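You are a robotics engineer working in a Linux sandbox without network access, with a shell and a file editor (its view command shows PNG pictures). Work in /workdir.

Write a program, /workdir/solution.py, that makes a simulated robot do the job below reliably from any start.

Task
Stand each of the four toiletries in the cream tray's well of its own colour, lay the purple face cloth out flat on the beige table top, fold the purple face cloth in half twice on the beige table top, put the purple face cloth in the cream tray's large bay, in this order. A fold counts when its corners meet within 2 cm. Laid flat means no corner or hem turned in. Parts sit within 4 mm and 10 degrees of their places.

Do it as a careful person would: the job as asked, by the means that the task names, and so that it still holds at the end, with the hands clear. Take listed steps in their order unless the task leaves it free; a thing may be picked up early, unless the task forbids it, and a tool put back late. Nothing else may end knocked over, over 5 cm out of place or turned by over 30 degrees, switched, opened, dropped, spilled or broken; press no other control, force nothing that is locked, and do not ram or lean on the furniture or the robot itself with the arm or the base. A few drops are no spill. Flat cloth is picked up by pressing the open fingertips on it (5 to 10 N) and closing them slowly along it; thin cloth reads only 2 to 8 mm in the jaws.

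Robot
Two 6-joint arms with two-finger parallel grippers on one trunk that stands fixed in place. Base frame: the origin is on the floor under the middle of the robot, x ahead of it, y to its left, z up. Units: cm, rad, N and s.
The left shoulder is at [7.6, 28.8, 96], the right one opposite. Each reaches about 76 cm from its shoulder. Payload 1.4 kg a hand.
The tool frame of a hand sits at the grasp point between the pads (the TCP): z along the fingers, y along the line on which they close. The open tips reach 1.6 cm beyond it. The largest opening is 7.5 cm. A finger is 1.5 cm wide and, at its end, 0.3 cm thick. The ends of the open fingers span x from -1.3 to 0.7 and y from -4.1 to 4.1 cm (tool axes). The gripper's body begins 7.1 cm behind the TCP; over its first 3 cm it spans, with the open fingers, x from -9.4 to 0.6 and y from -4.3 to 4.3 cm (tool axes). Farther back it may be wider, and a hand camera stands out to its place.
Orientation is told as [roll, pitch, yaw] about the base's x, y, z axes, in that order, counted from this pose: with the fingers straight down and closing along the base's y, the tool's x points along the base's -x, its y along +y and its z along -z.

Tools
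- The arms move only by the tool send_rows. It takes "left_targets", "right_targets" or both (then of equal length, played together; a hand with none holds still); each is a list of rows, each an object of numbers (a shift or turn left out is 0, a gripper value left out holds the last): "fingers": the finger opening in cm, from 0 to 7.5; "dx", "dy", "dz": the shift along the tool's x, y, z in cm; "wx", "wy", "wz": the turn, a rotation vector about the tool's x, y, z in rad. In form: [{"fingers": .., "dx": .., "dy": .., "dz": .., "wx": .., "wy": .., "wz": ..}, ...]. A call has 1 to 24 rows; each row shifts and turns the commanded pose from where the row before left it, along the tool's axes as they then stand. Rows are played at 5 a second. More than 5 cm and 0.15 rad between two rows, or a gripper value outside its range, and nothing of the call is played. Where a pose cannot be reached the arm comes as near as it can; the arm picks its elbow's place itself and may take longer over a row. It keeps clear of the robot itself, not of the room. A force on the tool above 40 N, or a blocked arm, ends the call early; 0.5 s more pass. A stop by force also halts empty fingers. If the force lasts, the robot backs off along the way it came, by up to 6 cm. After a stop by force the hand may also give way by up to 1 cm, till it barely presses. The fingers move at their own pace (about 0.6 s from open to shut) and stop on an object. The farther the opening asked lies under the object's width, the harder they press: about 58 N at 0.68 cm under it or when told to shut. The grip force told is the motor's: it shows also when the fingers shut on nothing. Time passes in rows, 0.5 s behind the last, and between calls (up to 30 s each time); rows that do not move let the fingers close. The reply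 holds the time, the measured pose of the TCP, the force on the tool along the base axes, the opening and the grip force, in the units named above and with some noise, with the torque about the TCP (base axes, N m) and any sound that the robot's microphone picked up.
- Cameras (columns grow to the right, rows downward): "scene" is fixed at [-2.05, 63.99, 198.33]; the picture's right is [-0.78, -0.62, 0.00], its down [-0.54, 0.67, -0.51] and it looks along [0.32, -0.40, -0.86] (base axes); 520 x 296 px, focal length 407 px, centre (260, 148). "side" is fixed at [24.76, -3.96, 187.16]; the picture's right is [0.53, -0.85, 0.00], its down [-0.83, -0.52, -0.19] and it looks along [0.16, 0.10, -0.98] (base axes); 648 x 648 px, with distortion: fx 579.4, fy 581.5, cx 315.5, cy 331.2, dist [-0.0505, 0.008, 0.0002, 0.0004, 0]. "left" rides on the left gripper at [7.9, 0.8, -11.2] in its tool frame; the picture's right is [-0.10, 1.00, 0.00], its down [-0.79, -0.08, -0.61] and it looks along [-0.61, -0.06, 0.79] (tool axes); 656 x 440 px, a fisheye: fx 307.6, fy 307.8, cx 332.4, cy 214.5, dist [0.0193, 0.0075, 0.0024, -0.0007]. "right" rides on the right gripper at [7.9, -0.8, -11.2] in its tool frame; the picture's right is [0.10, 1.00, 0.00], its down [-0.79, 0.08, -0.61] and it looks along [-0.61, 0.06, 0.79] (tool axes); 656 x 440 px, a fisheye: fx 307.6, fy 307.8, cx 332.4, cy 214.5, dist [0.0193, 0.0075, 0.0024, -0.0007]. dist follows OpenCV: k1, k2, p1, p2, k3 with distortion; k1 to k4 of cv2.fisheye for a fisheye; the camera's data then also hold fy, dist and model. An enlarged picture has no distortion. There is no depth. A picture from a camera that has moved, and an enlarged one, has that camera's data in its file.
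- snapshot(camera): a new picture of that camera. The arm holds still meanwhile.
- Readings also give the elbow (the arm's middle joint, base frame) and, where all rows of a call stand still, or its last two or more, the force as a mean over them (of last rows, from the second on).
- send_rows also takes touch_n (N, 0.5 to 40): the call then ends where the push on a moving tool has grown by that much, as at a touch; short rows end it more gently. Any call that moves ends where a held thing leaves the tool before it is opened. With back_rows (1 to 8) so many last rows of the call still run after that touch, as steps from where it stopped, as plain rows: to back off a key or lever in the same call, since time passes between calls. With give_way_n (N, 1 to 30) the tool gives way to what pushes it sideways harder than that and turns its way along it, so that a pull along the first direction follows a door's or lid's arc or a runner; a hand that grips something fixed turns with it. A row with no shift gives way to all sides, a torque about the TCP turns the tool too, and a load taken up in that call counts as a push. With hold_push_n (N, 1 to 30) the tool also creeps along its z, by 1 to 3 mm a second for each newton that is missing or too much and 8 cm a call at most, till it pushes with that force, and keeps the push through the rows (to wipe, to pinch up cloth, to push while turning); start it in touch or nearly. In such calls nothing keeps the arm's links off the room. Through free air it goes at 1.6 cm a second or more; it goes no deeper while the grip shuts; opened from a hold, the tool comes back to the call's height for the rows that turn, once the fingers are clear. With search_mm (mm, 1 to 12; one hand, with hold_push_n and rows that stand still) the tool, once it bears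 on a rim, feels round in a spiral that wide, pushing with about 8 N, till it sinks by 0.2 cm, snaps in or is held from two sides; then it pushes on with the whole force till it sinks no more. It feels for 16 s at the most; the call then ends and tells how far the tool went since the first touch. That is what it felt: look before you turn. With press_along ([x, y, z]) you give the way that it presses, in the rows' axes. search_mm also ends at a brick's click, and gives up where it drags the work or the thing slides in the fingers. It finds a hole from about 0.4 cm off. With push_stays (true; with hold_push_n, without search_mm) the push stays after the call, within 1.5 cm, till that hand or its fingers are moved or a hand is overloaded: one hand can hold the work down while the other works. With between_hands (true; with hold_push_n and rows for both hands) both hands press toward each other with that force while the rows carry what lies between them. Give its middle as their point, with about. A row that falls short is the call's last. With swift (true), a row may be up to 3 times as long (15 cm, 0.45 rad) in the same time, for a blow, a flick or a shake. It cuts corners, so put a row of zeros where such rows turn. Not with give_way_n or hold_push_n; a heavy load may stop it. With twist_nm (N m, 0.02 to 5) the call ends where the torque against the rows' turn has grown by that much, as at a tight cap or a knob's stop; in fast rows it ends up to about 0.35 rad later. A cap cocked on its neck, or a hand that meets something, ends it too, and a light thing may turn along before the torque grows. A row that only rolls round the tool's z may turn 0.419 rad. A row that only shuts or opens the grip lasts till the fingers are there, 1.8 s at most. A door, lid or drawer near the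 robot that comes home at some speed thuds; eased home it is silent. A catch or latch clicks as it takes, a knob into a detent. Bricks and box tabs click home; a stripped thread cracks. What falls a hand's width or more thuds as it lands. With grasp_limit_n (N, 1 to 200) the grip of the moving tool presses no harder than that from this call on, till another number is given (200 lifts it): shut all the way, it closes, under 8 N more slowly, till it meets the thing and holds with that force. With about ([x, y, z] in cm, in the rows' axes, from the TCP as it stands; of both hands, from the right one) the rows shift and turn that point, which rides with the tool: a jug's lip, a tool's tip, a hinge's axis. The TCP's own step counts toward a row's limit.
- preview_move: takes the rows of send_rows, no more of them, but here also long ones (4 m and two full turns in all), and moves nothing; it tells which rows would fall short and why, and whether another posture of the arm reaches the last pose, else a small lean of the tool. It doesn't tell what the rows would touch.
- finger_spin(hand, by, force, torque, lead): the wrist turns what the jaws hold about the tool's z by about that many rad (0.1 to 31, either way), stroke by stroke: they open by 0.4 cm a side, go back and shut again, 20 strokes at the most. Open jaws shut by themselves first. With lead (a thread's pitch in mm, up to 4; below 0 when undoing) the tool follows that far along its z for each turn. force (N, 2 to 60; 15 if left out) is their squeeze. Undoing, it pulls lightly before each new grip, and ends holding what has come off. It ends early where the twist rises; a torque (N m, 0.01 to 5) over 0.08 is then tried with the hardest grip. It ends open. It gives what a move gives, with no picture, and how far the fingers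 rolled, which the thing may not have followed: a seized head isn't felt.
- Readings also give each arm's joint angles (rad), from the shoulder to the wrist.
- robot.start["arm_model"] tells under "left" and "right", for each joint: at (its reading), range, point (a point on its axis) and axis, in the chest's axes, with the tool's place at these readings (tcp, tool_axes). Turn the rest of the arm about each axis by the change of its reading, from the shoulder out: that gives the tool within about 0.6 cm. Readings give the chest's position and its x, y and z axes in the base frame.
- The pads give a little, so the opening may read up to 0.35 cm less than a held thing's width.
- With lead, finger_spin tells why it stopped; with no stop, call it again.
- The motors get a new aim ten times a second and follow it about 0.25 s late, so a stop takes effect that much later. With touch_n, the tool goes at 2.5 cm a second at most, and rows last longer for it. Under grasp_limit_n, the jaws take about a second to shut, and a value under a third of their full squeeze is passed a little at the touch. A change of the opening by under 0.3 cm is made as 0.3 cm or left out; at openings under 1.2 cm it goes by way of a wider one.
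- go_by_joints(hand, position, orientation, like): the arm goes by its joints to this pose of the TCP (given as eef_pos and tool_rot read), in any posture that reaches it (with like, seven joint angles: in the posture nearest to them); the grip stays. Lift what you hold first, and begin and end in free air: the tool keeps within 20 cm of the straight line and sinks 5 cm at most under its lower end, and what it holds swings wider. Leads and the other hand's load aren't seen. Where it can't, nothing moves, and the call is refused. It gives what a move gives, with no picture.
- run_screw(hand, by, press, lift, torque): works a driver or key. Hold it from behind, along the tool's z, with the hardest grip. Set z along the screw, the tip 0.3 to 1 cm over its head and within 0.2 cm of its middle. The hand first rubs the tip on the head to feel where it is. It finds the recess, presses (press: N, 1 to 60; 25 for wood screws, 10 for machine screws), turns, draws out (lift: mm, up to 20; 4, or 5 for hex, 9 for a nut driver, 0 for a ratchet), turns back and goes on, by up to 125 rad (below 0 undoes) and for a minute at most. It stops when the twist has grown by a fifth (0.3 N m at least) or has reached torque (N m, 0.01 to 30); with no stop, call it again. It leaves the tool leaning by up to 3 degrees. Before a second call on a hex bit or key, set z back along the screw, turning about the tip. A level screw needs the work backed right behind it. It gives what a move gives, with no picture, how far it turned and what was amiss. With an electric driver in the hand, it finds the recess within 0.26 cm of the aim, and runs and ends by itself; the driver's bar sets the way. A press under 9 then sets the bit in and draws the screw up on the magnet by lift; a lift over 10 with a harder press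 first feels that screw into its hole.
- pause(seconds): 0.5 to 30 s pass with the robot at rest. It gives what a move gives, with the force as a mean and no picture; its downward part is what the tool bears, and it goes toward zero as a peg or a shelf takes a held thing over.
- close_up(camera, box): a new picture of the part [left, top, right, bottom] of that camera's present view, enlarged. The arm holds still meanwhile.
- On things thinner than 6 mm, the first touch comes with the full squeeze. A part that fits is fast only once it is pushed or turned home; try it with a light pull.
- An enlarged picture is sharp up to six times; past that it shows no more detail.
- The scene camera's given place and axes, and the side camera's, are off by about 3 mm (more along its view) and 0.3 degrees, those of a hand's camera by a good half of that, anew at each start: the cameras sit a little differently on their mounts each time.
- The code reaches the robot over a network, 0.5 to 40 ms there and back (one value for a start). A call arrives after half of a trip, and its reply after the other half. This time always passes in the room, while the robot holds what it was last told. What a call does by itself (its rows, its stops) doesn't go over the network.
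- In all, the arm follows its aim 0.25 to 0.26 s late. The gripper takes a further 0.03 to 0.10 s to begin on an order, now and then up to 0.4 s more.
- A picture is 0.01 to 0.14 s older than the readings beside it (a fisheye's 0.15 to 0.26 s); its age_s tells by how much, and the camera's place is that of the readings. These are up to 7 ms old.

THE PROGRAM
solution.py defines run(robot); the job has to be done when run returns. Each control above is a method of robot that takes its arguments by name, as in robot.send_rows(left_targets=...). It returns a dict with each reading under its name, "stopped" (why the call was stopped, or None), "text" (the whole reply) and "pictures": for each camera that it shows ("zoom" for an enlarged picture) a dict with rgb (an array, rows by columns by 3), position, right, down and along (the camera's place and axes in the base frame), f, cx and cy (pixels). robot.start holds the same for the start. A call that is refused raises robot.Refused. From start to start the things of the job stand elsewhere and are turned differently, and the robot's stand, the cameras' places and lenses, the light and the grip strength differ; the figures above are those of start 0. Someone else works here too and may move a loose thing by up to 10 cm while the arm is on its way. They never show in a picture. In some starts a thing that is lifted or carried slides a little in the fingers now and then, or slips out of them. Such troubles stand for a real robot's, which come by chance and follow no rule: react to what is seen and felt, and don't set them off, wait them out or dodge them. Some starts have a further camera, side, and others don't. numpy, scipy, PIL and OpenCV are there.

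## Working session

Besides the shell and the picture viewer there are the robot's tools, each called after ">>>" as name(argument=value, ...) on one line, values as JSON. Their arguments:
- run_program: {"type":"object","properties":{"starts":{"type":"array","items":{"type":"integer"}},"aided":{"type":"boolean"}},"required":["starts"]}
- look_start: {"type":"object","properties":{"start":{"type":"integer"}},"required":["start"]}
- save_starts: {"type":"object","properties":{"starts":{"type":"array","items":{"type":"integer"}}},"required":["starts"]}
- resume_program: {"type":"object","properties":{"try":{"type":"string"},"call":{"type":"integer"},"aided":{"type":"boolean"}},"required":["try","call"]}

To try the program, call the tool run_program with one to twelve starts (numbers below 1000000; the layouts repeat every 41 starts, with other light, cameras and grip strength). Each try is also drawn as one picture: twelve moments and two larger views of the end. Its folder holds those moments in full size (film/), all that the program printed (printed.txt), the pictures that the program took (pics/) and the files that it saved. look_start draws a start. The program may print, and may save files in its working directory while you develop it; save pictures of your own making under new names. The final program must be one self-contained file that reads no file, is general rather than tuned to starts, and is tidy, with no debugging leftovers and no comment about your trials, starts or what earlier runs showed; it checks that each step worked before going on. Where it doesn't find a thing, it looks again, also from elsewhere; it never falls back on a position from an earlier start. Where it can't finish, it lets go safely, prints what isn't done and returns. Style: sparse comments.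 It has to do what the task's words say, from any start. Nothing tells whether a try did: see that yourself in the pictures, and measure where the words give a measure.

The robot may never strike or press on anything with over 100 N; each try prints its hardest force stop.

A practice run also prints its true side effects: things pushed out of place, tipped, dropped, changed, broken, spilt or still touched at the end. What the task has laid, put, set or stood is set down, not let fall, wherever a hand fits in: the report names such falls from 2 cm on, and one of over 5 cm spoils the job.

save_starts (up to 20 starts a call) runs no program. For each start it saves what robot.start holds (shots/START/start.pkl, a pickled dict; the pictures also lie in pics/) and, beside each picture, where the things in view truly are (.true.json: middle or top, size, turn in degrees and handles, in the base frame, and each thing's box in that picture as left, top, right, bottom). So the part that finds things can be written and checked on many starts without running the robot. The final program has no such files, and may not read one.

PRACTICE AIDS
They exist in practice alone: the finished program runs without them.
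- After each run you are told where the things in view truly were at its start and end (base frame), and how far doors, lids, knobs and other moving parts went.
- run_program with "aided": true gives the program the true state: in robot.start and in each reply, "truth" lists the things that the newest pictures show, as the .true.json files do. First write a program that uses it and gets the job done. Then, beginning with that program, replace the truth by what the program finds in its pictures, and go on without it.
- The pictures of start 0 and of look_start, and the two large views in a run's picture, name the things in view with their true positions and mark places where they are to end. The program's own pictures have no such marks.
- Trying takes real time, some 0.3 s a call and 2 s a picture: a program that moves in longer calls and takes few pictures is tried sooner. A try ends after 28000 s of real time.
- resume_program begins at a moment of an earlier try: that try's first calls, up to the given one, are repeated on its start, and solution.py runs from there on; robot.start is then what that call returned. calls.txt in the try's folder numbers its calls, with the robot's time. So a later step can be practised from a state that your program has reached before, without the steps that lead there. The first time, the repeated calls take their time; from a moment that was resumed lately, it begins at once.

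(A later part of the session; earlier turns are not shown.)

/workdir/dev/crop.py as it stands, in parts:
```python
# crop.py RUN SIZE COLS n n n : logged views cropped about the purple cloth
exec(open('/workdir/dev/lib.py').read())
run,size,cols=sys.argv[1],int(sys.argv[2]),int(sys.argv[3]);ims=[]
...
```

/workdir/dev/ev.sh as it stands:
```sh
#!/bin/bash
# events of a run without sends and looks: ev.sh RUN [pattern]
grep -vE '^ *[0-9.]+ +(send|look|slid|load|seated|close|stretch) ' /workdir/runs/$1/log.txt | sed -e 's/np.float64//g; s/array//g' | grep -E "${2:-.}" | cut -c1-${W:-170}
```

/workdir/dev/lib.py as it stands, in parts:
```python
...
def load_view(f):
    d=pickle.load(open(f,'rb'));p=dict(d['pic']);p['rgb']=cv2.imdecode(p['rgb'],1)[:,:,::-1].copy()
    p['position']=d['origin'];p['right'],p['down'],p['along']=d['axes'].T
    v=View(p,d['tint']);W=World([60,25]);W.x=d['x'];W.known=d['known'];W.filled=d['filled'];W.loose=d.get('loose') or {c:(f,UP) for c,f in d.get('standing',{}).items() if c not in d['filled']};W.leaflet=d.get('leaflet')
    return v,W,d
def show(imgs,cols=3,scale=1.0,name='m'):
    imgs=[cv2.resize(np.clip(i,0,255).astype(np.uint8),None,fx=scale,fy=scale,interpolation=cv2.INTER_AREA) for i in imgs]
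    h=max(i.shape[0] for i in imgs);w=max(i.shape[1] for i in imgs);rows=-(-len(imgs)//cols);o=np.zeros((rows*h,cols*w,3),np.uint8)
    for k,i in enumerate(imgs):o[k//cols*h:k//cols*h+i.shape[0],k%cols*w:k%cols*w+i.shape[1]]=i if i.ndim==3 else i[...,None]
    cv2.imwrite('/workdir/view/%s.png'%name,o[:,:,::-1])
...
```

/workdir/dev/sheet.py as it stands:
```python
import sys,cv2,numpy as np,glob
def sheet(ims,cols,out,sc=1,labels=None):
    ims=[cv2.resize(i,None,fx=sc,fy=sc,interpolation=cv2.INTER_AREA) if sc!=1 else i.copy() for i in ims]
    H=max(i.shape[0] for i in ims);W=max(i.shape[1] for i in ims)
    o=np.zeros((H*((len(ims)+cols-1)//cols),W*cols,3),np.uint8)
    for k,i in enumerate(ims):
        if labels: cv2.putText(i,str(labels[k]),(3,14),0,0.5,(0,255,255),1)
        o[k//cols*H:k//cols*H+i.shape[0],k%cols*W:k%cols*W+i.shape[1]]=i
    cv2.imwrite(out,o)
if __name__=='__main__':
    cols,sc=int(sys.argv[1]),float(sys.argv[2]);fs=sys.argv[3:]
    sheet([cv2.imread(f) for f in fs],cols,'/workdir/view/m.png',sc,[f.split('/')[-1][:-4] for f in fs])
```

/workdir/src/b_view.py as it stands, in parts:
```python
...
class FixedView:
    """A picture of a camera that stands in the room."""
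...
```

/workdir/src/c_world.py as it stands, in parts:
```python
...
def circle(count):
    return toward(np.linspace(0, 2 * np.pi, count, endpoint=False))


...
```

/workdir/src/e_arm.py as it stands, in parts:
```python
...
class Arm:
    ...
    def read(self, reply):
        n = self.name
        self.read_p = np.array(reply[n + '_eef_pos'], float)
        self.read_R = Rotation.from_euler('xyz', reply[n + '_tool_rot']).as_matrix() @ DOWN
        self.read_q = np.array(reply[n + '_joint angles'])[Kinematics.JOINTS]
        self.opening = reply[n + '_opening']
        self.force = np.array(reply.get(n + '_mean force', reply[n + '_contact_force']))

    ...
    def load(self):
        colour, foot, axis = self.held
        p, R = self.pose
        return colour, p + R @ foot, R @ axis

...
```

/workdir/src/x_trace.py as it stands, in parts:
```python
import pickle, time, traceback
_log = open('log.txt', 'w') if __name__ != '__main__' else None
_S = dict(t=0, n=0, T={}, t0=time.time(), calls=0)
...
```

>>> run_program(starts=[51,53,52,69,45,57], aided=true)

```text
start 51: the program ran to its end; ended at 689 s after 407 calls; force stops 5, the hardest at 40 N; side effects: none; picture: runs/042_start51/film.png
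truly, at the start (base frame, cm): cream shower kit tray middle [42.9, 34.6, 75.7], turned -81.0 degrees; shower gel bottle middle [38.7, -31.9, 79.8], turned -73.0 degrees; shampoo bottle middle [36.4, -24.3, 79.3], turned -73.0 degrees; hand cream jar middle [28.7, -26.6, 76.9], turned -73.0 degrees; deodorant stick middle [31.0, -34.3, 78.1], turned -73.0 degrees; purple face cloth middle [59.4, -23.6, 75.9], its own corners [[60.0, -22.0, 74.3], [72.5, -20.6, 74.3], [53.2, -33.4, 74.3], [46.2, -14.2, 74.4]], 40% lying open; beige table top top [59.5, 18.0, 74.0], turned -90.0 degrees; cream tray's large bay top [42.3, 38.9, 74.4], turned -81.0 degrees; red toiletry tray middle [33.7, -29.3, 74.6], turned -73.0 degrees; glass cleaner spray middle [42.8, -59.0, 99.0], turned -6.0 degrees; glass cleaner trigger middle [39.4, -58.6, 108.2], turned to -0.0 degrees (shut 0.0, open 20.0); sanitiser trigger middle [52.4, -57.8, 108.2], turned to -0.0 degrees (shut 0.0, open 20.0); sanitiser spray middle [55.8, -58.1, 99.0], turned -5.0 degrees
truly, at the end (base frame, cm): cream shower kit tray middle [43.0, 34.6, 75.7], turned -81.0 degrees; shower gel bottle middle [55.9, 26.5, 79.8], turned 18.0 degrees; shampoo bottle middle [48.2, 25.4, 79.3], turned 2.0 degrees; hand cream jar middle [40.9, 24.3, 76.9], turned -102.0 degrees; deodorant stick middle [33.3, 23.0, 78.1], turned 60.0 degrees; purple face cloth middle [46.3, 39.9, 76.5], its own corners [[41.1, 30.2, 74.7], [44.7, 31.4, 74.6], [41.2, 36.2, 74.7], [40.5, 31.3, 75.2]], 24% lying open; beige table top top [59.5, 18.0, 74.0], turned -90.0 degrees; cream tray's large bay top [42.3, 38.9, 74.4], turned -81.0 degrees; glass cleaner trigger middle [39.4, -58.6, 108.2], turned to -0.0 degrees (shut 0.0, open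 20.0); glass cleaner spray middle [42.8, -59.0, 99.0], turned -6.0 degrees; descaler trigger middle [40.1, -69.2, 108.2], turned to -0.0 degrees (shut 0.0, open 20.0); red toiletry tray middle [33.7, -29.3, 74.6], turned -73.0 degrees; descaler spray middle [43.4, -68.5, 99.0], turned 13.0 degrees; sanitiser trigger middle [52.4, -57.8, 108.2], turned to -0.0 degrees (shut 0.0, open 20.0); sanitiser spray middle [55.8, -58.1, 99.0], turned -5.0 degrees; toilet gel bottle middle [44.7, -78.9, 97.4], turned 15.0 degrees
truly, parts that move: glass cleaner trigger turns from 0 (shut) to 20 (open) degrees: -0 at the start, -0 to -0 on the way, -0 at the end; sanitiser trigger turns from 0 (shut) to 20 (open) degrees: -0 at the start, -0 to -0 on the way, -0 at the end; descaler trigger turns from 0 (shut) to 20 (open) degrees: -0 at the start, -0 to -0 on the way, -0 at the end; degreaser trigger turns from 0 (shut) to 20 (open) degrees: -0 at the start, -0 to -0 on the way, -0 at the end; bathroom cleaner trigger turns from 0 (shut) to 20 (open) degrees: -0 at the start, -0 to -0 on the way, -0 at the end
cloth False tray True
filled 4 688.5 407 1788

start 53: the program ran to its end; ended at 600 s after 336 calls; force stops 2, the hardest at 66 N; side effects: none; picture: runs/042_start53/film.png
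truly, at the start (base frame, cm): cream shower kit tray middle [37.9, 51.9, 75.7], turned 9.0 degrees; shower gel bottle middle [34.0, -19.5, 79.8], turned -94.0 degrees; shampoo bottle middle [34.5, -11.5, 79.3], turned -94.0 degrees; hand cream jar middle [26.5, -11.0, 76.9], turned -94.0 degrees; deodorant stick middle [26.0, -19.0, 78.1], turned -94.0 degrees; purple face cloth middle [56.8, -11.8, 75.7], its own corners [[56.4, -10.2, 74.3], [66.5, -3.2, 74.3], [50.0, -18.2, 74.3], [41.3, -11.9, 74.5]], 39% lying open; beige table top top [54.5, 33.0, 74.0], turned -90.0 degrees; cream tray's large bay top [33.6, 51.2, 74.4], turned 9.0 degrees; red toiletry tray middle [30.2, -15.3, 74.6], turned -94.0 degrees; glass cleaner spray middle [37.8, -44.0, 99.0], turned -6.0 degrees; glass cleaner trigger middle [34.4, -43.6, 108.2], turned to -0.0 degrees (shut 0.0, open 20.0); leaflet middle [72.2, 35.8, 87.3], turned -82.0 degrees
truly, at the end (base frame, cm): cream shower kit tray middle [37.9, 51.9, 75.7], turned 9.0 degrees; shower gel bottle middle [45.9, 64.7, 79.8], turned 9.0 degrees; shampoo bottle middle [47.1, 57.1, 79.3], turned -6.0 degrees; hand cream jar middle [48.4, 49.8, 76.9], turned -2.0 degrees; deodorant stick middle [49.5, 42.1, 78.1], turned -11.0 degrees; purple face cloth middle [39.7, 8.9, 75.6], its own corners [[28.3, 9.1, 74.3], [45.4, 2.1, 74.5], [49.0, 4.9, 74.5], [29.4, 14.0, 75.3]], 31% lying open; beige table top top [54.5, 33.0, 74.0], turned -90.0 degrees; cream tray's large bay top [33.6, 51.2, 74.4], turned 9.0 degrees; glass cleaner trigger middle [34.4, -43.6, 108.2], turned to -0.0 degrees (shut 0.0, open 20.0); glass cleaner spray middle [37.8, -44.0, 99.0], turned -6.0 degrees; descaler trigger middle [35.2, -54.2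, 108.2], turned to -0.0 degrees (shut 0.0, open 20.0); descaler spray middle [38.5, -53.5, 99.0], turned 13.0 degrees; toilet gel bottle middle [39.7, -63.9, 97.4], turned 15.0 degrees; sanitiser trigger middle [47.4, -42.8, 108.2], turned to -0.0 degrees (shut 0.0, open 20.0); degreaser trigger middle [48.0, -52.6, 108.2], turned to -0.0 degrees (shut 0.0, open 20.0); sanitiser spray middle [50.8, -43.1, 99.0], turned -5.0 degrees
truly, parts that move: glass cleaner trigger turns from 0 (shut) to 20 (open) degrees: -0 at the start, -0 to -0 on the way, -0 at the end; sanitiser trigger turns from 0 (shut) to 20 (open) degrees: -0 at the start, -0 to -0 on the way, -0 at the end; bathroom cleaner trigger turns from 0 (shut) to 20 (open) degrees: -0 at the start, -0 to -0 on the way, -0 at the end; degreaser trigger turns from 0 (shut) to 20 (open) degrees: -0 at the start, -0 to -0 on the way, -0 at the end; descaler trigger turns from 0 (shut) to 20 (open) degrees: -0 at the start, -0 to -0 on the way, -0 at the end
cloth False tray True
filled 4 599.5 336 1650

start 52: the program ran to its end; ended at 492 s after 269 calls; force stops 0; side effects: none; picture: runs/042_start52/film.png
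truly, at the start (base frame, cm): cream shower kit tray middle [48.0, 39.6, 75.7], turned 6.0 degrees; shower gel bottle middle [39.3, -31.5, 79.8], turned -101.0 degrees; shampoo bottle middle [40.9, -23.6, 79.3], turned -101.0 degrees; hand cream jar middle [33.1, -22.1, 76.9], turned -101.0 degrees; deodorant stick middle [31.5, -29.9, 78.1], turned -101.0 degrees; purple face cloth middle [64.1, -28.3, 75.8], its own corners [[64.4, -27.1, 74.2], [75.4, -22.6, 74.3], [61.1, -39.6, 73.5], [48.7, -23.3, 74.4]], 38% lying open; beige table top top [64.5, 23.0, 74.0], turned -90.0 degrees; cream tray's large bay top [43.7, 39.2, 74.4], turned 6.0 degrees; glass cleaner spray middle [47.8, -54.0, 99.0], turned -6.0 degrees; glass cleaner trigger middle [44.4, -53.6, 108.2], turned to -0.0 degrees (shut 0.0, open 20.0); descaler spray middle [48.4, -63.5, 99.0], turned 13.0 degrees; descaler trigger middle [45.1, -64.2, 108.2], turned to -0.0 degrees (shut 0.0, open 20.0); red toiletry tray middle [36.2, -26.8, 74.6], turned -101.0 degrees; sanitiser trigger middle [57.4, -52.8, 108.2], turned to -0.0 degrees (shut 0.0, open 20.0); sanitiser spray middle [60.8, -53.1, 99.0], turned -5.0 degrees; toilet gel bottle middle [49.7, -73.9, 97.4], turned 15.0 degrees
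truly, at the end (base frame, cm): cream shower kit tray middle [48.1, 39.7, 75.7], turned 6.0 degrees; shower gel bottle middle [57.0, 52.1, 79.8], turned -148.0 degrees; shampoo bottle middle [57.7, 44.5, 79.3], turned -5.0 degrees; hand cream jar middle [58.4, 36.8, 76.9], turned -31.0 degrees; deodorant stick middle [59.3, 29.3, 78.1], turned -11.0 degrees; purple face cloth middle [64.1, -28.3, 75.8], its own corners [[64.4, -27.1, 74.2], [75.4, -22.6, 74.3], [61.1, -39.6, 73.5], [48.7, -23.3, 74.4]], 38% lying open; beige table top top [64.5, 23.0, 74.0], turned -90.0 degrees; cream tray's large bay top [43.8, 39.2, 74.4], turned 6.0 degrees; glass cleaner trigger middle [44.4, -53.6, 108.2], turned to -0.0 degrees (shut 0.0, open 20.0); glass cleaner spray middle [47.8, -54.0, 99.0], turned -6.0 degrees; descaler trigger middle [45.1, -64.2, 108.2], turned to -0.0 degrees (shut 0.0, open 20.0); descaler spray middle [48.4, -63.5, 99.0], turned 13.0 degrees; red toiletry tray middle [36.2, -26.8, 74.6], turned -101.0 degrees; sanitiser trigger middle [57.4, -52.8, 108.2], turned to -0.0 degrees (shut 0.0, open 20.0); toilet gel bottle middle [49.7, -73.9, 97.4], turned 15.0 degrees
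truly, parts that move: glass cleaner trigger turns from 0 (shut) to 20 (open) degrees: -0 at the start, -0 to -0 on the way, -0 at the end; descaler trigger turns from 0 (shut) to 20 (open) degrees: -0 at the start, -0 to -0 on the way, -0 at the end; sanitiser trigger turns from 0 (shut) to 20 (open) degrees: -0 at the start, -0 to -0 on the way, -0 at the end; degreaser trigger turns from 0 (shut) to 20 (open) degrees: -0 at the start, -0 to -0 on the way, -0 at the end
filled 4 491.9 269 883

start 69: the program ran to its end; ended at 579 s after 378 calls; force stops 3, the hardest at 40 N; side effects: none; picture: runs/042_start69/film.png
truly, at the start (base frame, cm): cream shower kit tray middle [46.8, 28.7, 75.7], turned -80.0 degrees; shower gel bottle middle [41.1, -41.6, 79.8], turned -87.0 degrees; shampoo bottle middle [40.7, -33.6, 79.3], turned -87.0 degrees; hand cream jar middle [32.7, -34.0, 76.9], turned -87.0 degrees; deodorant stick middle [33.1, -42.0, 78.1], turned -87.0 degrees; purple face cloth middle [67.5, -27.9, 75.9], its own corners [[68.3, -27.4, 74.2], [79.7, -24.4, 74.3], [61.7, -36.2, 74.3], [54.3, -20.8, 74.4]], 34% lying open; beige table top top [64.5, 13.0, 74.0], turned -90.0 degrees; cream tray's large bay top [46.0, 32.9, 74.4], turned -80.0 degrees; red toiletry tray middle [36.9, -37.8, 74.6], turned -87.0 degrees
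truly, at the end (base frame, cm): cream shower kit tray middle [46.8, 28.7, 75.7], turned -80.0 degrees; shower gel bottle middle [59.9, 20.8, 79.8], turned 12.0 degrees; shampoo bottle middle [52.4, 19.4, 79.3], turned -2.0 degrees; hand cream jar middle [44.7, 18.2, 76.9], turned -65.0 degrees; deodorant stick middle [37.3, 16.7, 78.1], turned 21.0 degrees; purple face cloth middle [53.8, -3.2, 75.3], its own corners [[64.3, -13.3, 74.3], [41.4, -3.9, 74.3], [43.1, 6.4, 74.3], [61.7, 0.2, 75.0]], 43% lying open; beige table top top [64.5, 13.0, 74.0], turned -90.0 degrees; cream tray's large bay top [46.0, 32.9, 74.4], turned -80.0 degrees; red toiletry tray middle [36.8, -37.8, 74.6], turned -87.0 degrees; glass cleaner trigger middle [44.4, -63.6, 108.2], turned to -0.0 degrees (shut 0.0, open 20.0); glass cleaner spray middle [47.8, -64.0, 99.0], turned -6.0 degrees; descaler spray middle [48.4, -73.5, 99.0], turned 13.0 degrees
truly, parts that move: glass cleaner trigger turns from 0 (shut) to 20 (open) degrees: -0 at the start, -0 to -0 on the way, -0 at the end; sanitiser trigger turns from 0 (shut) to 20 (open) degrees: -0 at the start, -0 to -0 on the way, -0 at the end; degreaser trigger turns from 0 (shut) to 20 (open) degrees: -0 at the start, -0 to -0 on the way, -0 at the end; descaler trigger turns from 0 (shut) to 20 (open) degrees: -0 at the start, -0 to -0 on the way, -0 at the end; bathroom cleaner trigger turns from 0 (shut) to 20 (open) degrees: -0 at the start, -0 to -0 on the way, -0 at the end
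cloth False tray True
filled 4 578.8 378 1593

start 45: the program ran to its end; ended at 209 s after 148 calls; force stops 0; side effects: none; picture: runs/042_start45/film.png
truly, at the start (base frame, cm): cream shower kit tray middle [42.4, 38.4, 75.7], turned -169.0 degrees; shower gel bottle middle [38.1, -24.3, 79.8], turned -95.0 degrees; shampoo bottle middle [38.8, -16.4, 79.3], turned -95.0 degrees; hand cream jar middle [30.8, -15.6, 76.9], turned -95.0 degrees; deodorant stick middle [30.1, -23.6, 78.1], turned -95.0 degrees; purple face cloth middle [67.0, -20.5, 75.9], its own corners [[66.6, -19.5, 74.3], [76.6, -12.9, 74.3], [65.5, -32.1, 74.3], [52.7, -18.3, 74.4]], 35% lying open; beige table top top [59.5, 28.0, 74.0], turned -90.0 degrees; cream tray's large bay top [46.6, 39.2, 74.4], turned -169.0 degrees; red toiletry tray middle [34.4, -20.0, 74.6], turned -95.0 degrees; glass cleaner spray middle [42.8, -49.0, 99.0], turned -6.0 degrees; glass cleaner trigger middle [39.4, -48.6, 108.2], turned to -0.0 degrees (shut 0.0, open 20.0); sanitiser trigger middle [52.4, -47.8, 108.2], turned to -0.0 degrees (shut 0.0, open 20.0); sanitiser spray middle [55.8, -48.1, 99.0], turned -5.0 degrees
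truly, at the end (base frame, cm): cream shower kit tray middle [42.4, 38.4, 75.7], turned -169.0 degrees; shower gel bottle middle [34.8, 16.8, 76.1], turned -108.0 degrees; shampoo bottle middle [33.2, 32.9, 79.3], turned -15.0 degrees; hand cream jar middle [31.9, 40.4, 76.9], turned -11.0 degrees; deodorant stick middle [30.5, 47.7, 78.1], turned 22.0 degrees; purple face cloth middle [67.0, -20.5, 75.9], its own corners [[66.6, -19.5, 74.3], [76.6, -12.9, 74.3], [65.5, -32.1, 74.3], [52.7, -18.3, 74.4]], 35% lying open; beige table top top [59.5, 28.0, 74.0], turned -90.0 degrees; cream tray's large bay top [46.6, 39.2, 74.4], turned -169.0 degrees; glass cleaner trigger middle [39.4, -48.6, 108.2], turned to -0.0 degrees (shut 0.0, open 20.0); glass cleaner spray middle [42.8, -49.0, 99.0], turned -6.0 degrees; descaler trigger middle [40.1, -59.2, 108.2], turned to -0.0 degrees (shut 0.0, open 20.0); descaler spray middle [43.4, -58.5, 99.0], turned 13.0 degrees; toilet gel bottle middle [44.7, -68.9, 97.4], turned 15.0 degrees; sanitiser trigger middle [52.4, -47.8, 108.2], turned to -0.0 degrees (shut 0.0, open 20.0); degreaser trigger middle [53.0, -57.6, 108.2], turned to -0.0 degrees (shut 0.0, open 20.0); sanitiser spray middle [55.8, -48.1, 99.0], turned -5.0 degrees
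truly, parts that move: glass cleaner trigger turns from 0 (shut) to 20 (open) degrees: -0 at the start, -0 to -0 on the way, -0 at the end; sanitiser trigger turns from 0 (shut) to 20 (open) degrees: -0 at the start, -0 to -0 on the way, -0 at the end; descaler trigger turns from 0 (shut) to 20 (open) degrees: -0 at the start, -0 to -0 on the way, -0 at the end; degreaser trigger turns from 0 (shut) to 20 (open) degrees: -0 at the start, -0 to -0 on the way, -0 at the end
filled 3 209.2 148 381

start 57: the program ran to its end; ended at 423 s after 267 calls; force stops 1, the hardest at 40 N; side effects: none; picture: runs/042_start57/film.png
truly, at the start (base frame, cm): cream shower kit tray middle [43.0, 55.3, 75.7], turned -89.0 degrees; shower gel bottle middle [40.3, -12.2, 79.8], turned -88.0 degrees; shampoo bottle middle [40.1, -4.2, 79.3], turned -88.0 degrees; hand cream jar middle [32.1, -4.4, 76.9], turned -88.0 degrees; deodorant stick middle [32.3, -12.4, 78.1], turned -88.0 degrees; purple face cloth middle [59.1, -12.8, 76.0], its own corners [[58.7, -11.3, 74.3], [70.2, -8.2, 74.3], [53.9, -25.2, 72.7], [46.0, -7.1, 74.4]], 36% lying open; beige table top top [59.5, 38.0, 74.0], turned -90.0 degrees; cream tray's large bay top [42.9, 59.6, 74.4], turned -89.0 degrees; glass cleaner trigger middle [39.4, -38.6, 108.2], turned to -0.0 degrees (shut 0.0, open 20.0); descaler spray middle [43.5, -48.5, 99.0], turned 13.0 degrees; glass cleaner spray middle [42.8, -39.0, 99.0], turned -6.0 degrees; toilet gel bottle middle [44.7, -58.9, 97.4], turned 15.0 degrees; degreaser spray middle [56.4, -47.6, 99.0], turned 0.0 degrees; sanitiser spray middle [55.8, -38.1, 99.0], turned -5.0 degrees; floor cleaner trigger middle [66.0, -46.3, 108.2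], turned to -0.0 degrees (shut 0.0, open 20.0); bathroom cleaner trigger middle [65.4, -36.7, 108.2], turned to -0.0 degrees (shut 0.0, open 20.0)
truly, at the end (base frame, cm): cream shower kit tray middle [43.0, 55.3, 75.7], turned -89.0 degrees; shower gel bottle middle [54.8, 45.6, 79.8], turned -20.0 degrees; shampoo bottle middle [47.2, 45.4, 79.3], turned -24.0 degrees; hand cream jar middle [39.5, 45.4, 76.9], turned 64.0 degrees; deodorant stick middle [31.8, 45.1, 78.1], turned -17.0 degrees; purple face cloth middle [45.2, 59.8, 76.2], its own corners [[38.9, 55.9, 75.5], [40.3, 50.4, 75.5], [39.8, 56.0, 74.7], [36.3, 61.3, 75.2]], 25% lying open; beige table top top [59.5, 38.0, 74.0], turned -90.0 degrees; cream tray's large bay top [42.9, 59.6, 74.4], turned -89.0 degrees; descaler trigger middle [40.2, -49.2, 108.2], turned to -0.0 degrees (shut 0.0, open 20.0); glass cleaner trigger middle [39.4, -38.6, 108.2], turned to -0.0 degrees (shut 0.0, open 20.0); descaler spray middle [43.5, -48.5, 99.0], turned 13.0 degrees; glass cleaner spray middle [42.8, -39.0, 99.0], turned -6.0 degrees; toilet gel bottle middle [44.7, -58.9, 97.4], turned 15.0 degrees; degreaser trigger middle [53.0, -47.6, 108.2], turned to -0.0 degrees (shut 0.0, open 20.0); sanitiser trigger middle [52.4, -37.8, 108.2], turned to -0.0 degrees (shut 0.0, open 20.0); degreaser spray middle [56.4, -47.6, 99.0], turned 0.0 degrees
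truly, parts that move: glass cleaner trigger turns from 0 (shut) to 20 (open) degrees: -0 at the start, -0 to -0 on the way, -0 at the end; floor cleaner trigger turns from 0 (shut) to 20 (open) degrees: -0 at the start, -0 to -0 on the way, -0 at the end; bathroom cleaner trigger turns from 0 (shut) to 20 (open) degrees: -0 at the start, -0 to -0 on the way, -0 at the end; sanitiser trigger turns from 0 (shut) to 20 (open) degrees: -0 at the start, -0 to -0 on the way, -0 at the end; degreaser trigger turns from 0 (shut) to 20 (open) degrees: -0 at the start, -0 to -0 on the way, -0 at the end; descaler trigger turns from 0 (shut) to 20 (open) degrees: -0 at the start, -0 to -0 on the way, -0 at the end
cloth True tray True
filled 4 422.8 267 1037
```

```bash
cd /workdir; for s in 51 53; do echo == $s; W=200 dev/ev.sh 042_start$s 'STAGE|TROUBLE|LOWER|SCOOP|BOTTLES|laid|PINCH' | sed 's/\.[0-9], 7[4-9]\.[0-9]\]/]/g' | cut -c1-185; done
```

```text
== 51
195.8 TROUBLE 112 the pink one has moved 
281.3 BOTTLES 174 {'blue': ([-0.1, -0.0], 74.4), 'orange': ([-0.2, 0.1], 74.4), 'pink': ([0.1, 0.2], 74.4), 'green': ([0.1, 0.1], 74.4)}
285.2 STAGE 177 0 None 0 [12.6, 13.3, 15.9, 20.4, 23.2, 27.1] [[60.0, -22], [72.5, -20], [53.2, -33], [46.2, -14]]
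294.6  PINCH [('l', 0.23, [-0.7, -0], [-0.0, -2.0, 4.0], -48, 40), ('r', 0.43, [-0.1, 0], [-1.0, 1.0, 7.0], -2, 5)]
313.9 STAGE 195 0 0 0 [28.4, 28.8, 29.1, 29.7, 39.8, 42.2] [[58.7, 7], [55.7, -21], [27.3, -16], [29.8, 11]]
322.7  PINCH [('l', 0.2, [0.1, -0], [1.0, -1.0, 4.0], -53, 30), ('r', 0.32, [-0.3, 0], [-1.0, 1.0, 8.0], 37, 10)]
327.4  LOWER 204 [('l', 14.39, 3.7, 0.18), ('r', 14.1, 5.1, 0.32)] view 52 [[33.4, 8], [32.5, -17], [27.4, -16], [31.0, 11]]
329.9  LOWER 207 [('l', 14.02, 2.7, 0.18), ('r', 14.11, 5.3, 0.32)] view 54 [[32.4, 8], [32.7, -17], [27.4, -16], [31.0, 11]]
336.4 STAGE 213 1 None 0 [2.0, 2.3, 27.0, 28.8, 29.0, 30.8] [[29.4, 10], [27.4, -18], [27.3, -16], [31.0, 11]]
352.6  PINCH [('r', 0.63, [-0.0, 0], [-0.0, -0.0, 18.0], 29, 0)]
354.4 TROUBLE 220 the cloth has left the fingers 
360.7 STAGE 225 0 1 0 [2.2, 2.8, 26.4, 28.6, 28.7, 30.8] [[28.7, 9], [27.6, -19], [27.2, -17], [30.5, 11]]
373.9  PINCH [('l', 0.43, [-0.4, -0], [1.0, -2.0, 9.0], -30, 0), ('r', 0.74, [-0.2, 0], [1.0, 1.0, 12.0], 19, 0)]
390.7 STAGE 240 0 None 0 [3.3, 4.9, 26.4, 29.4, 29.5, 32.4] [[45.0, 11], [48.6, -17], [44.6, -14], [46.0, 15]]
404.3  PINCH [('l', 0.25, [-0.2, -0.3, 73.9], [-0.0, -0.0, 8.0], -22, 0), ('r', 0.58, [-0.1, 0], [-0.0, 1.0, 8.0], 23, 0)]
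420.2 STAGE 255 0 0 0 [28.3, 29.0, 29.4, 29.8, 40.9, 41.5] [[58.4, 13], [58.8, -16], [29.4, -15], [29.4, 12]]
429.2  PINCH [('l', 0.22, [0.2, -0], [3.0, -2.0, 4.0], -34, 25), ('r', 0.25, [-0.2, 0], [-1.0, 0.0, 6.0], 44, 20)]
433.9  LOWER 264 [('l', 12.95, 3.7, 0.22), ('r', 13.5, 5.0, 0.23)] view 71 [[33.4, 10], [34.9, -15], [30.0, -15], [30.1, 13]]
438.8  LOWER 267 [('l', 13.06, 4.7, 0.22), ('r', 14.29, 6.2, 0.23)] view 73 [[34.4, 10], [36.1, -15], [29.9, -15], [30.1, 13]]
443.5  LOWER 270 [('l', 13.55, 5.7, 0.22), ('r', 14.29, 6.1, 0.23)] view 75 [[35.3, 10], [36.0, -15], [29.9, -15], [30.1, 13]]
449.8 STAGE 276 1 1 0 [5.8, 7.3, 27.9, 28.3, 29.1, 30.9] [[35.6, 11], [37.1, -16], [29.9, -15], [30.1, 13]]
465.4  SCOOP left 0.67 shift -0.06 facing 1 lean 0 [-2.  3. 11.] [[34.7, 12], [37.1, -16], [29.9, -15], [31.1, 13]]
469.6  LOWER 290 [('l', 16.79, 6.5, 0.58)] view 81 [[27.3, -10], [30.0, -16], [29.9, -15], [29.9, -10.5, 80.1]]
471.6  LOWER 292 [('l', 15.61, 4.1, 0.58)] view 82 [[27.5, -13], [30.0, -16], [29.9, -15], [29.9, -13]]
473.4  LOWER 294 [('l', 15.27, 3.4, 0.58)] view 83 [[27.4, -14], [30.0, -16], [29.9, -15], [29.9, -13]]
480.5 STAGE 300 2 2 0 [0.7, 1.6, 1.6, 1.7, 2.4, 2.8] [[27.5, -15], [30.0, -16], [29.9, -15], [29.2, -15]]
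505.1  SCOOP left 0.5 shift -0.44 facing -97 lean 25 [-2.  2.  8.] [[29.5, -15], [31.3, -17], [31.3, -16], [30.1, -15]]
505.1 TROUBLE 312 the fingers did not get all layers 
511.9 STAGE 317 2 2 0 [0.6, 1.5, 1.7, 2.2, 2.5, 2.7] [[29.8, -16], [32.0, -17], [32.0, -16], [30.3, -16]]
534.9  SCOOP left 0.67 shift -0.4 facing -101 lean 0 [-2.  2.  7.] [[31.7, -16], [33.0, -18], [33.1, -16], [32.5, -16]]
534.9 TROUBLE 329 the fingers did not get all layers 
541.3 STAGE 334 2 2 0 [0.8, 1.5, 1.8, 2.1, 2.5, 2.7] [[32.5, -17], [34.7, -18], [34.6, -17], [32.8, -16]]
565.9  SCOOP left 0.61 shift -0.33 facing -101 lean 5 [-1.  0.  7.] [[33.9, -17], [35.8, -19], [35.7, -17], [34.6, -17]]
565.9 TROUBLE 346 the fingers did not get all layers 
572.5 STAGE 351 2 2 0 [0.9, 1.5, 1.8, 2.2, 2.2, 2.5] [[34.6, -18], [36.6, -19], [36.7, -17], [34.9, -17]]
596.4  SCOOP left 0.63 shift -0.29 facing -103 lean 10 [-2.  3.  2.] [[34.6, -18], [36.7, -19], [36.7, -18], [35.3, -17]]
596.4 TROUBLE 363 the fingers did not get all layers 
607.3 STAGE 368 2 2 0 [0.9, 1.3, 2.0, 2.2, 2.4, 2.6] [[34.5, -18], [36.7, -19], [36.7, -18], [34.8, -17]]
631.3  SCOOP left 0.61 shift -0.3 facing -103 lean 10 [-2. -0.  7.] [[35.8, -18], [37.6, -19], [37.8, -18], [36.2, -18]]
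631.3 TROUBLE 380 the fingers did not get all layers 
638.2 STAGE 385 2 2 0 [0.7, 1.1, 1.9, 1.9, 2.0, 2.4] [[36.1, -19], [38.1, -18], [38.3, -18], [36.4, -18]]
662.2  SCOOP left 0.74 shift -0.24 facing -104 lean 15 [-1.  0.  5.] [[37.1, -19], [39.3, -19], [39.6, -18], [38.0, -18]]
675.6  laid [('l', [0.9, -0])] [[40.6, 30], [44.7, 31], [41.2, 36], [40.5, 31]]
== 53
179.6 BOTTLES 122 {'blue': ([-0.1, -0.2], 74.4), 'orange': ([-0.1, -0.2], 74.4), 'pink': ([0.0, 0.1], 74.4), 'green': ([-0.1, 0.0], 74.4)}
184.7 STAGE 125 0 None 0 [10.2, 10.7, 12.3, 15.2, 22.3, 26.7] [[56.4, -10], [66.5, -3], [50.0, -18], [41.3, -11]]
196.9  PINCH [('l', 0.23, [0.5, -0], [1.0, -1.0, 6.0], -49, 25)]
211.1 STAGE 138 0 None 0 [8.2, 14.8, 18.1, 21.7, 29.1, 34.9] [[56.3, 6], [55.4, -8], [41.8, 17], [44.9, 25]]
224.7  PINCH [('l', 0.69, [0.2, 0], [-1.0, 0.0, 10.0], -23, 0), ('r', 0.49, [0.4, 0], [-1.0, -0.0, 6.0], 26, 25)]
240.7 STAGE 153 0 None 0 [22.0, 28.2, 29.6, 29.9, 35.7, 41.3] [[56.8, 3], [27.8, -1], [29.1, 26], [50.1, 33]]
253.8  PINCH [('l', 0.49, [-0.0, -0], [2.0, -1.0, 8.0], 2, 0), ('r', 0.23, [0.1, 0], [-1.0, -0.0, 4.0], 35, 35)]
270.9 STAGE 168 0 0 0 [28.6, 29.2, 29.4, 29.8, 41.1, 41.6] [[57.4, -1], [28.0, -2], [28.3, 27], [57.5, 27]]
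284.0  PINCH [('l', 0.36, [-0.1, -0], [0.0, -0.0, 7.0], -45, 15), ('r', 0.4, [0.2, 0], [-2.0, -0.0, 4.0], 45, 30)]
288.6  LOWER 177 [('l', 12.9, 5.3, 0.36), ('r', 12.44, 3.9, 0.23)] view 47 [[31.9, 1], [29.4, -2], [28.8, 27], [32.9, 26]]
293.1  LOWER 180 [('l', 13.24, 7.1, 0.36), ('r', 13.05, 5.7, 0.23)] view 49 [[33.7, 1], [29.4, -2], [28.8, 27], [34.8, 26]]
297.8  LOWER 183 [('l', 14.19, 8.7, 0.36), ('r', 13.38, 6.7, 0.23)] view 51 [[34.6, 1], [29.5, -2], [28.7, 27], [36.4, 26]]
304.0 STAGE 189 1 1 1 [6.0, 8.0, 28.1, 28.2, 29.6, 31.2] [[35.1, 0], [29.5, -2], [28.7, 27], [36.7, 28]]
326.5  SCOOP left 0.73 shift 0.15 facing 0 lean 0 [-2.  1.  7.] [[34.2, 0], [30.4, -2], [28.8, 27], [36.8, 28]]
330.7  LOWER 205 [('l', 16.65, 5.6, 0.63)] view 57 [[31.6, 26], [29.2, 19.6, 80.4], [28.6, 27], [36.1, 28]]
332.5  LOWER 207 [('l', 15.18, 3.1, 0.63)] view 58 [[32.3, 28], [29.3, 22.0, 80.4], [28.6, 27], [36.1, 28]]
343.9 STAGE 214 2 2 1 [0.4, 3.8, 4.0, 4.1, 7.8, 7.9] [[32.4, 28], [28.4, 27], [28.6, 27], [36.2, 28]]
361.9  SCOOP left 3.63 shift -0.28 facing -86 lean 0 [ 1.  0. -1.] [[33.0, 28], [26.9, 25], [29.4, 27], [36.7, 29]]
374.7  laid [('l', [0.0, 0])] [[33.0, 28], [26.5, 26], [29.4, 27], [36.7, 29]]
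388.7 STAGE 238 2 None 1 [3.0, 3.7, 3.9, 6.9, 7.5, 10.5] [[33.0, 28], [26.5, 26], [29.4, 27], [36.7, 29]]
408.9  PINCH [('l', 0.4, [0.5, 0], [-1.0, 1.0, 21.0], -27, 0)]
425.3 STAGE 253 0 None 1 [0.1, 2.4, 18.1, 18.2, 18.7, 18.9] [[39.1, 20], [25.6, 7], [25.5, 7], [40.1, 18]]
444.4  PINCH [('l', 0.76, [0.2, 0], [1.0, -1.0, 11.0], -46, 0)]
457.8 STAGE 266 0 None 1 [1.0, 2.6, 13.5, 13.5, 14.6, 14.8] [[28.1, 33], [27.1, 20], [29.4, 19], [29.1, 33]]
477.2  PINCH [('r', 0.59, [0.5, 1], [0.0, 0.0, 5.0], -242, 40)]
487.8 STAGE 279 0 None 1 [2.3, 3.1, 17.9, 18.2, 19.3, 19.9] [[29.1, 7], [43.1, -4], [46.0, -3], [30.9, 8]]
500.9  PINCH [('l', 0.0, [-0.3, -0], [1.0, -1.0, 9.0], -29, 0), ('r', 0.76, [-0.2, 0], [0.0, 0.0, 13.0], 45, 0)]
505.9  PINCH [('l', 0.0, [0.1, -0], [-2.0, 2.0, 2.0], -29, 0)]
510.4  PINCH [('l', 0.4, [0.1, 0], [-3.0, 2.0, 2.0], -29, 0)]
510.4 TROUBLE 295 the right hand does not reach that far 
516.6 STAGE 301 0 None 1 [2.2, 4.9, 17.8, 17.9, 20.2, 20.7] [[27.8, 8], [39.7, -5], [44.5, -4], [29.6, 9]]
535.6  PINCH [('l', 0.76, [0.4, 0], [0.0, 0.0, 9.0], -54, 0)]
549.5 STAGE 314 0 None 1 [2.1, 5.0, 18.5, 19.0, 21.0, 21.9] [[39.6, 31], [32.9, 13], [36.1, 9], [41.3, 29]]
570.6  PINCH [('l', 0.66, [-0.2, -0], [-1.0, -0.0, 23.0], -14, 0)]
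581.7 STAGE 327 0 None 1 [4.6, 5.0, 18.5, 19.9, 21.1, 21.6] [[28.3, 9], [45.4, 2], [49.0, 4], [29.4, 14]]
588.6 TROUBLE 332 a hand falls short: row 1 (row 1: the arm would meet the other arm; short by 2.9 cm and 0.07 rad) 
```

```bash
cd /workdir && for s in 69 57; do echo == $s; W=200 dev/ev.sh 042_start$s 'STAGE|TROUBLE|LOWER|SCOOP|laid' | sed 's/\.[0-9], 7[4-9]\.[0-9]\]/]/g' | cut -c1-165; done; for s in 51 53 69 57; do W=60 dev/ev.sh 042_start$s 'OUTLINE|STAGE [0-9]+ [12]|peek' | grep -B1 -A2 STAGE | awk '{printf "%s %s %s %s| ", $2,$3,($2=="STAGE"?$4:""),($2=="STAGE"?$5:"")}' | cut -c1-420; echo; done
```

```text
== 69
234.2 STAGE 161 0 None 0 [11.0, 11.8, 15.5, 17.1, 21.5, 25.7] [[68.3, -27], [79.7, -24], [61.7, -36], [54.3, -20]]
274.5 STAGE 183 0 None 0 [14.7, 19.4, 22.6, 22.9, 29.1, 36.0] [[60.2, -9], [61.5, -23], [37.3, -7], [47.0, 9]]
303.9 STAGE 198 0 0 0 [28.6, 29.1, 29.1, 29.7, 41.1, 41.3] [[58.7, -20], [29.6, -20], [28.0, 7], [57.0, 9]]
322.7  LOWER 212 [('l', 12.56, 5.1, 0.32), ('r', 12.46, 4.0, 0.24)] view 55 [[33.2, -17], [30.7, -20], [29.4, 8], [33.6, 7]]
327.2  LOWER 215 [('l', 13.7, 7.7, 0.32), ('r', 13.0, 5.9, 0.24)] view 57 [[35.2, -17], [30.7, -20], [29.4, 8], [36.2, 7]]
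331.9  LOWER 218 [('l', 14.37, 8.6, 0.32), ('r', 13.18, 6.7, 0.24)] view 59 [[36.0, -17], [30.7, -20], [29.4, 8], [37.0, 7]]
336.5  LOWER 221 [('l', 14.35, 8.5, 0.32), ('r', 13.44, 7.4, 0.24)] view 61 [[36.7, -17], [30.7, -20], [29.4, 8], [36.9, 7]]
342.5 STAGE 227 1 1 1 [6.9, 7.4, 27.8, 27.8, 29.0, 30.7] [[37.2, -18], [30.7, -20], [29.4, 8], [36.7, 9]]
357.5  SCOOP right 0.78 shift 0.0 facing 1 lean 0 [-0. -2. 11.] [[37.3, -17], [31.6, -20], [29.4, 8], [36.6, 9]]
361.7  LOWER 241 [('r', 15.44, 6.4, 0.7)] view 67 [[36.3, 3.3, 80.5], [32.4, -2], [29.4, 8], [34.8, 9]]
369.1 STAGE 247 2 2 1 [2.1, 3.0, 6.5, 6.7, 7.0, 8.0] [[35.9, 7], [29.4, 5], [29.4, 8], [35.9, 9]]
383.5  SCOOP left 0.38 shift -0.02 facing -89 lean 0 [-2. -2.  8.] [[38.6, 7], [32.8, 3], [31.7, 6], [39.1, 9]]
383.5 TROUBLE 257 the fingers did not get all layers 
390.4 STAGE 262 2 2 1 [2.3, 3.3, 7.3, 7.9, 8.1, 9.5] [[40.6, 7], [32.8, 5], [33.4, 8], [41.2, 9]]
404.3  SCOOP left 0.24 shift -0.09 facing -94 lean 0 [-2. -0.  8.] [[43.4, 7], [36.3, 4], [36.1, 7], [44.0, 9]]
404.3 TROUBLE 272 the fingers did not get all layers 
411.4 STAGE 277 2 2 1 [2.2, 3.3, 5.9, 7.4, 7.4, 8.1] [[43.6, 7], [37.9, 5], [36.3, 8], [44.3, 9]]
425.9  SCOOP left 0.35 shift 0.03 facing -96 lean 0 [-2. -1.  7.] [[45.8, 6], [40.5, 4], [39.5, 6], [46.5, 8]]
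425.9 TROUBLE 287 the fingers did not get all layers 
432.2 STAGE 292 2 2 1 [2.4, 2.7, 7.2, 7.6, 7.9, 9.0] [[46.4, 6], [38.9, 5], [39.4, 8], [47.3, 8]]
446.5  SCOOP left 0.57 shift 0.06 facing -100 lean 0 [-3.  1.  9.] [[48.6, 6], [42.5, 4], [41.8, 6], [49.7, 8]]
446.5 TROUBLE 302 the fingers did not get all layers 
452.5 STAGE 307 2 2 1 [2.3, 3.7, 7.4, 8.2, 9.3, 10.8] [[49.9, 5], [40.6, 4], [42.8, 7], [51.0, 7]]
467.4  SCOOP left 0.46 shift -0.47 facing -103 lean 0 [-3.  1.  8.] [[51.7, 5], [43.7, 3], [44.7, 7], [52.9, 7]]
467.4 TROUBLE 317 the fingers did not get all layers 
473.9 STAGE 322 2 None 1 [2.2, 5.5, 7.5, 8.1, 11.3, 12.6] [[52.2, 5], [41.0, 4], [45.1, 7], [53.2, 7]]
503.5 STAGE 335 0 None 1 [10.6, 11.7, 16.0, 17.9, 21.6, 31.4] [[50.3, -8], [48.0, -24], [39.3, -4], [40.0, 6]]
531.5 STAGE 352 0 None 1 [18.7, 26.9, 29.2, 29.7, 30.4, 41.5] [[54.0, -1], [58.9, -19], [29.7, -19], [29.6, 10]]
545.7 TROUBLE 360 the cloth has left the fingers 
554.7 STAGE 366 0 None 1 [8.7, 10.0, 14.1, 17.8, 18.3, 19.3] [[65.1, -15], [61.6, -25], [45.8, -16], [52.2, -10]]
== 57
206.6 STAGE 142 0 None 0 [11.9, 13.4, 14.7, 19.7, 23.6, 24.2] [[58.7, -11], [70.2, -8], [53.9, -25.2, 72.7], [46.0, -7]]
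227.0 STAGE 154 0 None 0 [11.9, 13.4, 14.7, 19.7, 23.6, 24.2] [[58.7, -11], [70.2, -8], [53.9, -25.2, 72.7], [46.0, -7]]
253.9 STAGE 167 0 None 0 [16.1, 16.6, 17.9, 19.8, 29.4, 36.2] [[54.2, 6], [59.5, -9], [36.5, 9], [43.8, 23]]
283.7 STAGE 182 0 0 0 [28.5, 29.1, 29.2, 29.8, 41.2, 41.3] [[57.6, -2], [28.5, -3], [27.3, 25], [56.4, 26]]
297.6  LOWER 191 [('l', 13.37, 4.9, 0.32), ('r', 12.79, 3.7, 0.22)] view 52 [[32.0, -1], [29.8, -4], [27.3, 24], [32.7, 24]]
302.2  LOWER 194 [('l', 13.94, 6.4, 0.32), ('r', 13.01, 5.0, 0.22)] view 54 [[33.4, -1], [29.8, -4], [27.3, 24], [34.3, 24]]
306.9  LOWER 197 [('l', 13.98, 7.1, 0.32), ('r', 13.09, 5.9, 0.24)] view 56 [[34.3, -1], [29.8, -4], [27.3, 24], [34.9, 24]]
311.7  LOWER 200 [('l', 13.99, 7.5, 0.34), ('r', 13.23, 6.7, 0.24)] view 58 [[35.0, -1], [29.8, -4], [27.3, 24], [35.3, 25]]
317.8 STAGE 206 1 1 1 [5.9, 8.4, 28.4, 28.7, 29.2, 31.1] [[35.4, -2], [29.8, -4], [27.3, 24], [35.6, 26]]
339.6  SCOOP left 0.43 shift 0.12 facing 3 lean 10 [-3.  1.  8.] [[35.1, -2], [30.8, -5], [27.3, 23], [35.6, 25]]
343.9  LOWER 222 [('l', 15.06, 5.2, 0.42)] view 64 [[31.5, 23], [31.5, 14], [27.2, 23], [35.0, 25]]
355.4 STAGE 229 2 2 1 [4.2, 4.2, 4.9, 6.3, 8.3, 11.2] [[31.3, 22], [25.8, 19], [27.2, 23], [35.3, 25]]
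373.6  SCOOP left 0.99 shift -0.35 facing 8 lean 0 [-0.  2. 13.] [[32.2, 21], [26.4, 18], [28.2, 22], [35.7, 21]]
386.5  laid [('l', [0.5, 0])] [[40.8, 56], [42.8, 50], [39.9, 56], [41.5, 60]]
396.6 STAGE 251 2 None 1 [0.9, 5.6, 5.7, 6.0, 6.4, 11.6] [[38.9, 55], [40.3, 50], [39.8, 56], [36.3, 61]]
OUTLINE 7  | STAGE 213 1 None| OUTLINE 9  | OUTLINE 12  |    | OUTLINE 18  | STAGE 276 1 1| peek 19  | peek 20  | OUTLINE 21  | STAGE 300 2 2| peek 22  | OUTLINE 23  | STAGE 317 2 2| peek 24  | OUTLINE 25  | STAGE 334 2 2| peek 26  | OUTLINE 27  | STAGE 351 2 2| peek 28  | OUTLINE 29  | STAGE 368 2 2| peek 30  | OUTLINE 31  | STAGE 385 2 2| peek 32  | 

OUTLINE 12  | STAGE 189 1 1| peek 13  | peek 14  | OUTLINE 15  | STAGE 214 2 2| peek 16  | OUTLINE 17  | OUTLINE 18  | STAGE 238 2 None| OUTLINE 20  | OUTLINE 22  | 

OUTLINE 12  | STAGE 227 1 1| peek 13  | peek 14  | OUTLINE 15  | STAGE 247 2 2| peek 16  | OUTLINE 17  | STAGE 262 2 2| peek 18  | OUTLINE 19  | STAGE 277 2 2| peek 20  | OUTLINE 21  | STAGE 292 2 2| peek 22  | OUTLINE 23  | STAGE 307 2 2| peek 24  | OUTLINE 25  | STAGE 322 2 None| OUTLINE 27  | OUTLINE 30  | 

OUTLINE 10  | STAGE 206 1 1| peek 11  | peek 12  | OUTLINE 13  | STAGE 229 2 2| peek 14  | OUTLINE 15  | OUTLINE 16  | STAGE 251 2 None| peek 17  | 
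```

```bash
cd /workdir && cat > dev/zs.py <<'E'
# zs.py SIZE COLS run:n ... : peeks (with true corners) and outline pictures as a sheet
exec(open('/workdir/dev/lib.py').read())
def zload(r,n):
    d=pickle.load(open(glob.glob('/workdir/runs/%s/z%02d.pkl'%(r,int(n)))[0],'rb'));p=dict(d['pic']);p['rgb']=cv2.imdecode(p['rgb'],1)[:,:,::-1].copy();v=FixedView(p);v.tint=d['tint'];return v,d
def zproj(v,P):
    p=v.picture;d=(P-p['position'])@np.array([p[k] for k in('right','down','along')]).T;return [p['cx'],p['cy']]+p['f']*d[...,:2]/d[...,2:]
if __name__=='__main__':
    size,cols=int(sys.argv[1]),int(sys.argv[2]);ims=[]
    for a in sys.argv[3:]:
        r,n=a.split(':');r=r.replace('_','_start')
        f=glob.glob('/workdir/runs/%s/c%02d_*.png'%(r,int(n)))
        if f:im=cv2.imread(f[0])[:,:,::-1].copy()
        else:
            v,d=zload(r,n);im=np.clip(v.raw*1.3,0,255).astype(np.uint8)
            if d['C'] is not None:
                for q in zproj(v,d['C']):cv2.circle(im,tuple(np.clip(q,-99,999).astype(int).tolist()),5,(255,255,0),-1)
            im=im[::-1,::-1]
        im=cv2.resize(im,(size,size),interpolation=cv2.INTER_AREA);cv2.putText(im,a,(5,16),0,.5,(0,0,0),2);ims.append(im)
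    show(ims,cols,1)
E
python3 dev/zs.py 300 4 042_51:7 042_51:18 042_51:19 042_51:20 042_53:12 042_53:13 042_53:14 042_69:12 042_69:13 042_69:14 042_57:11 042_57:12
```

```text
(no output)
```

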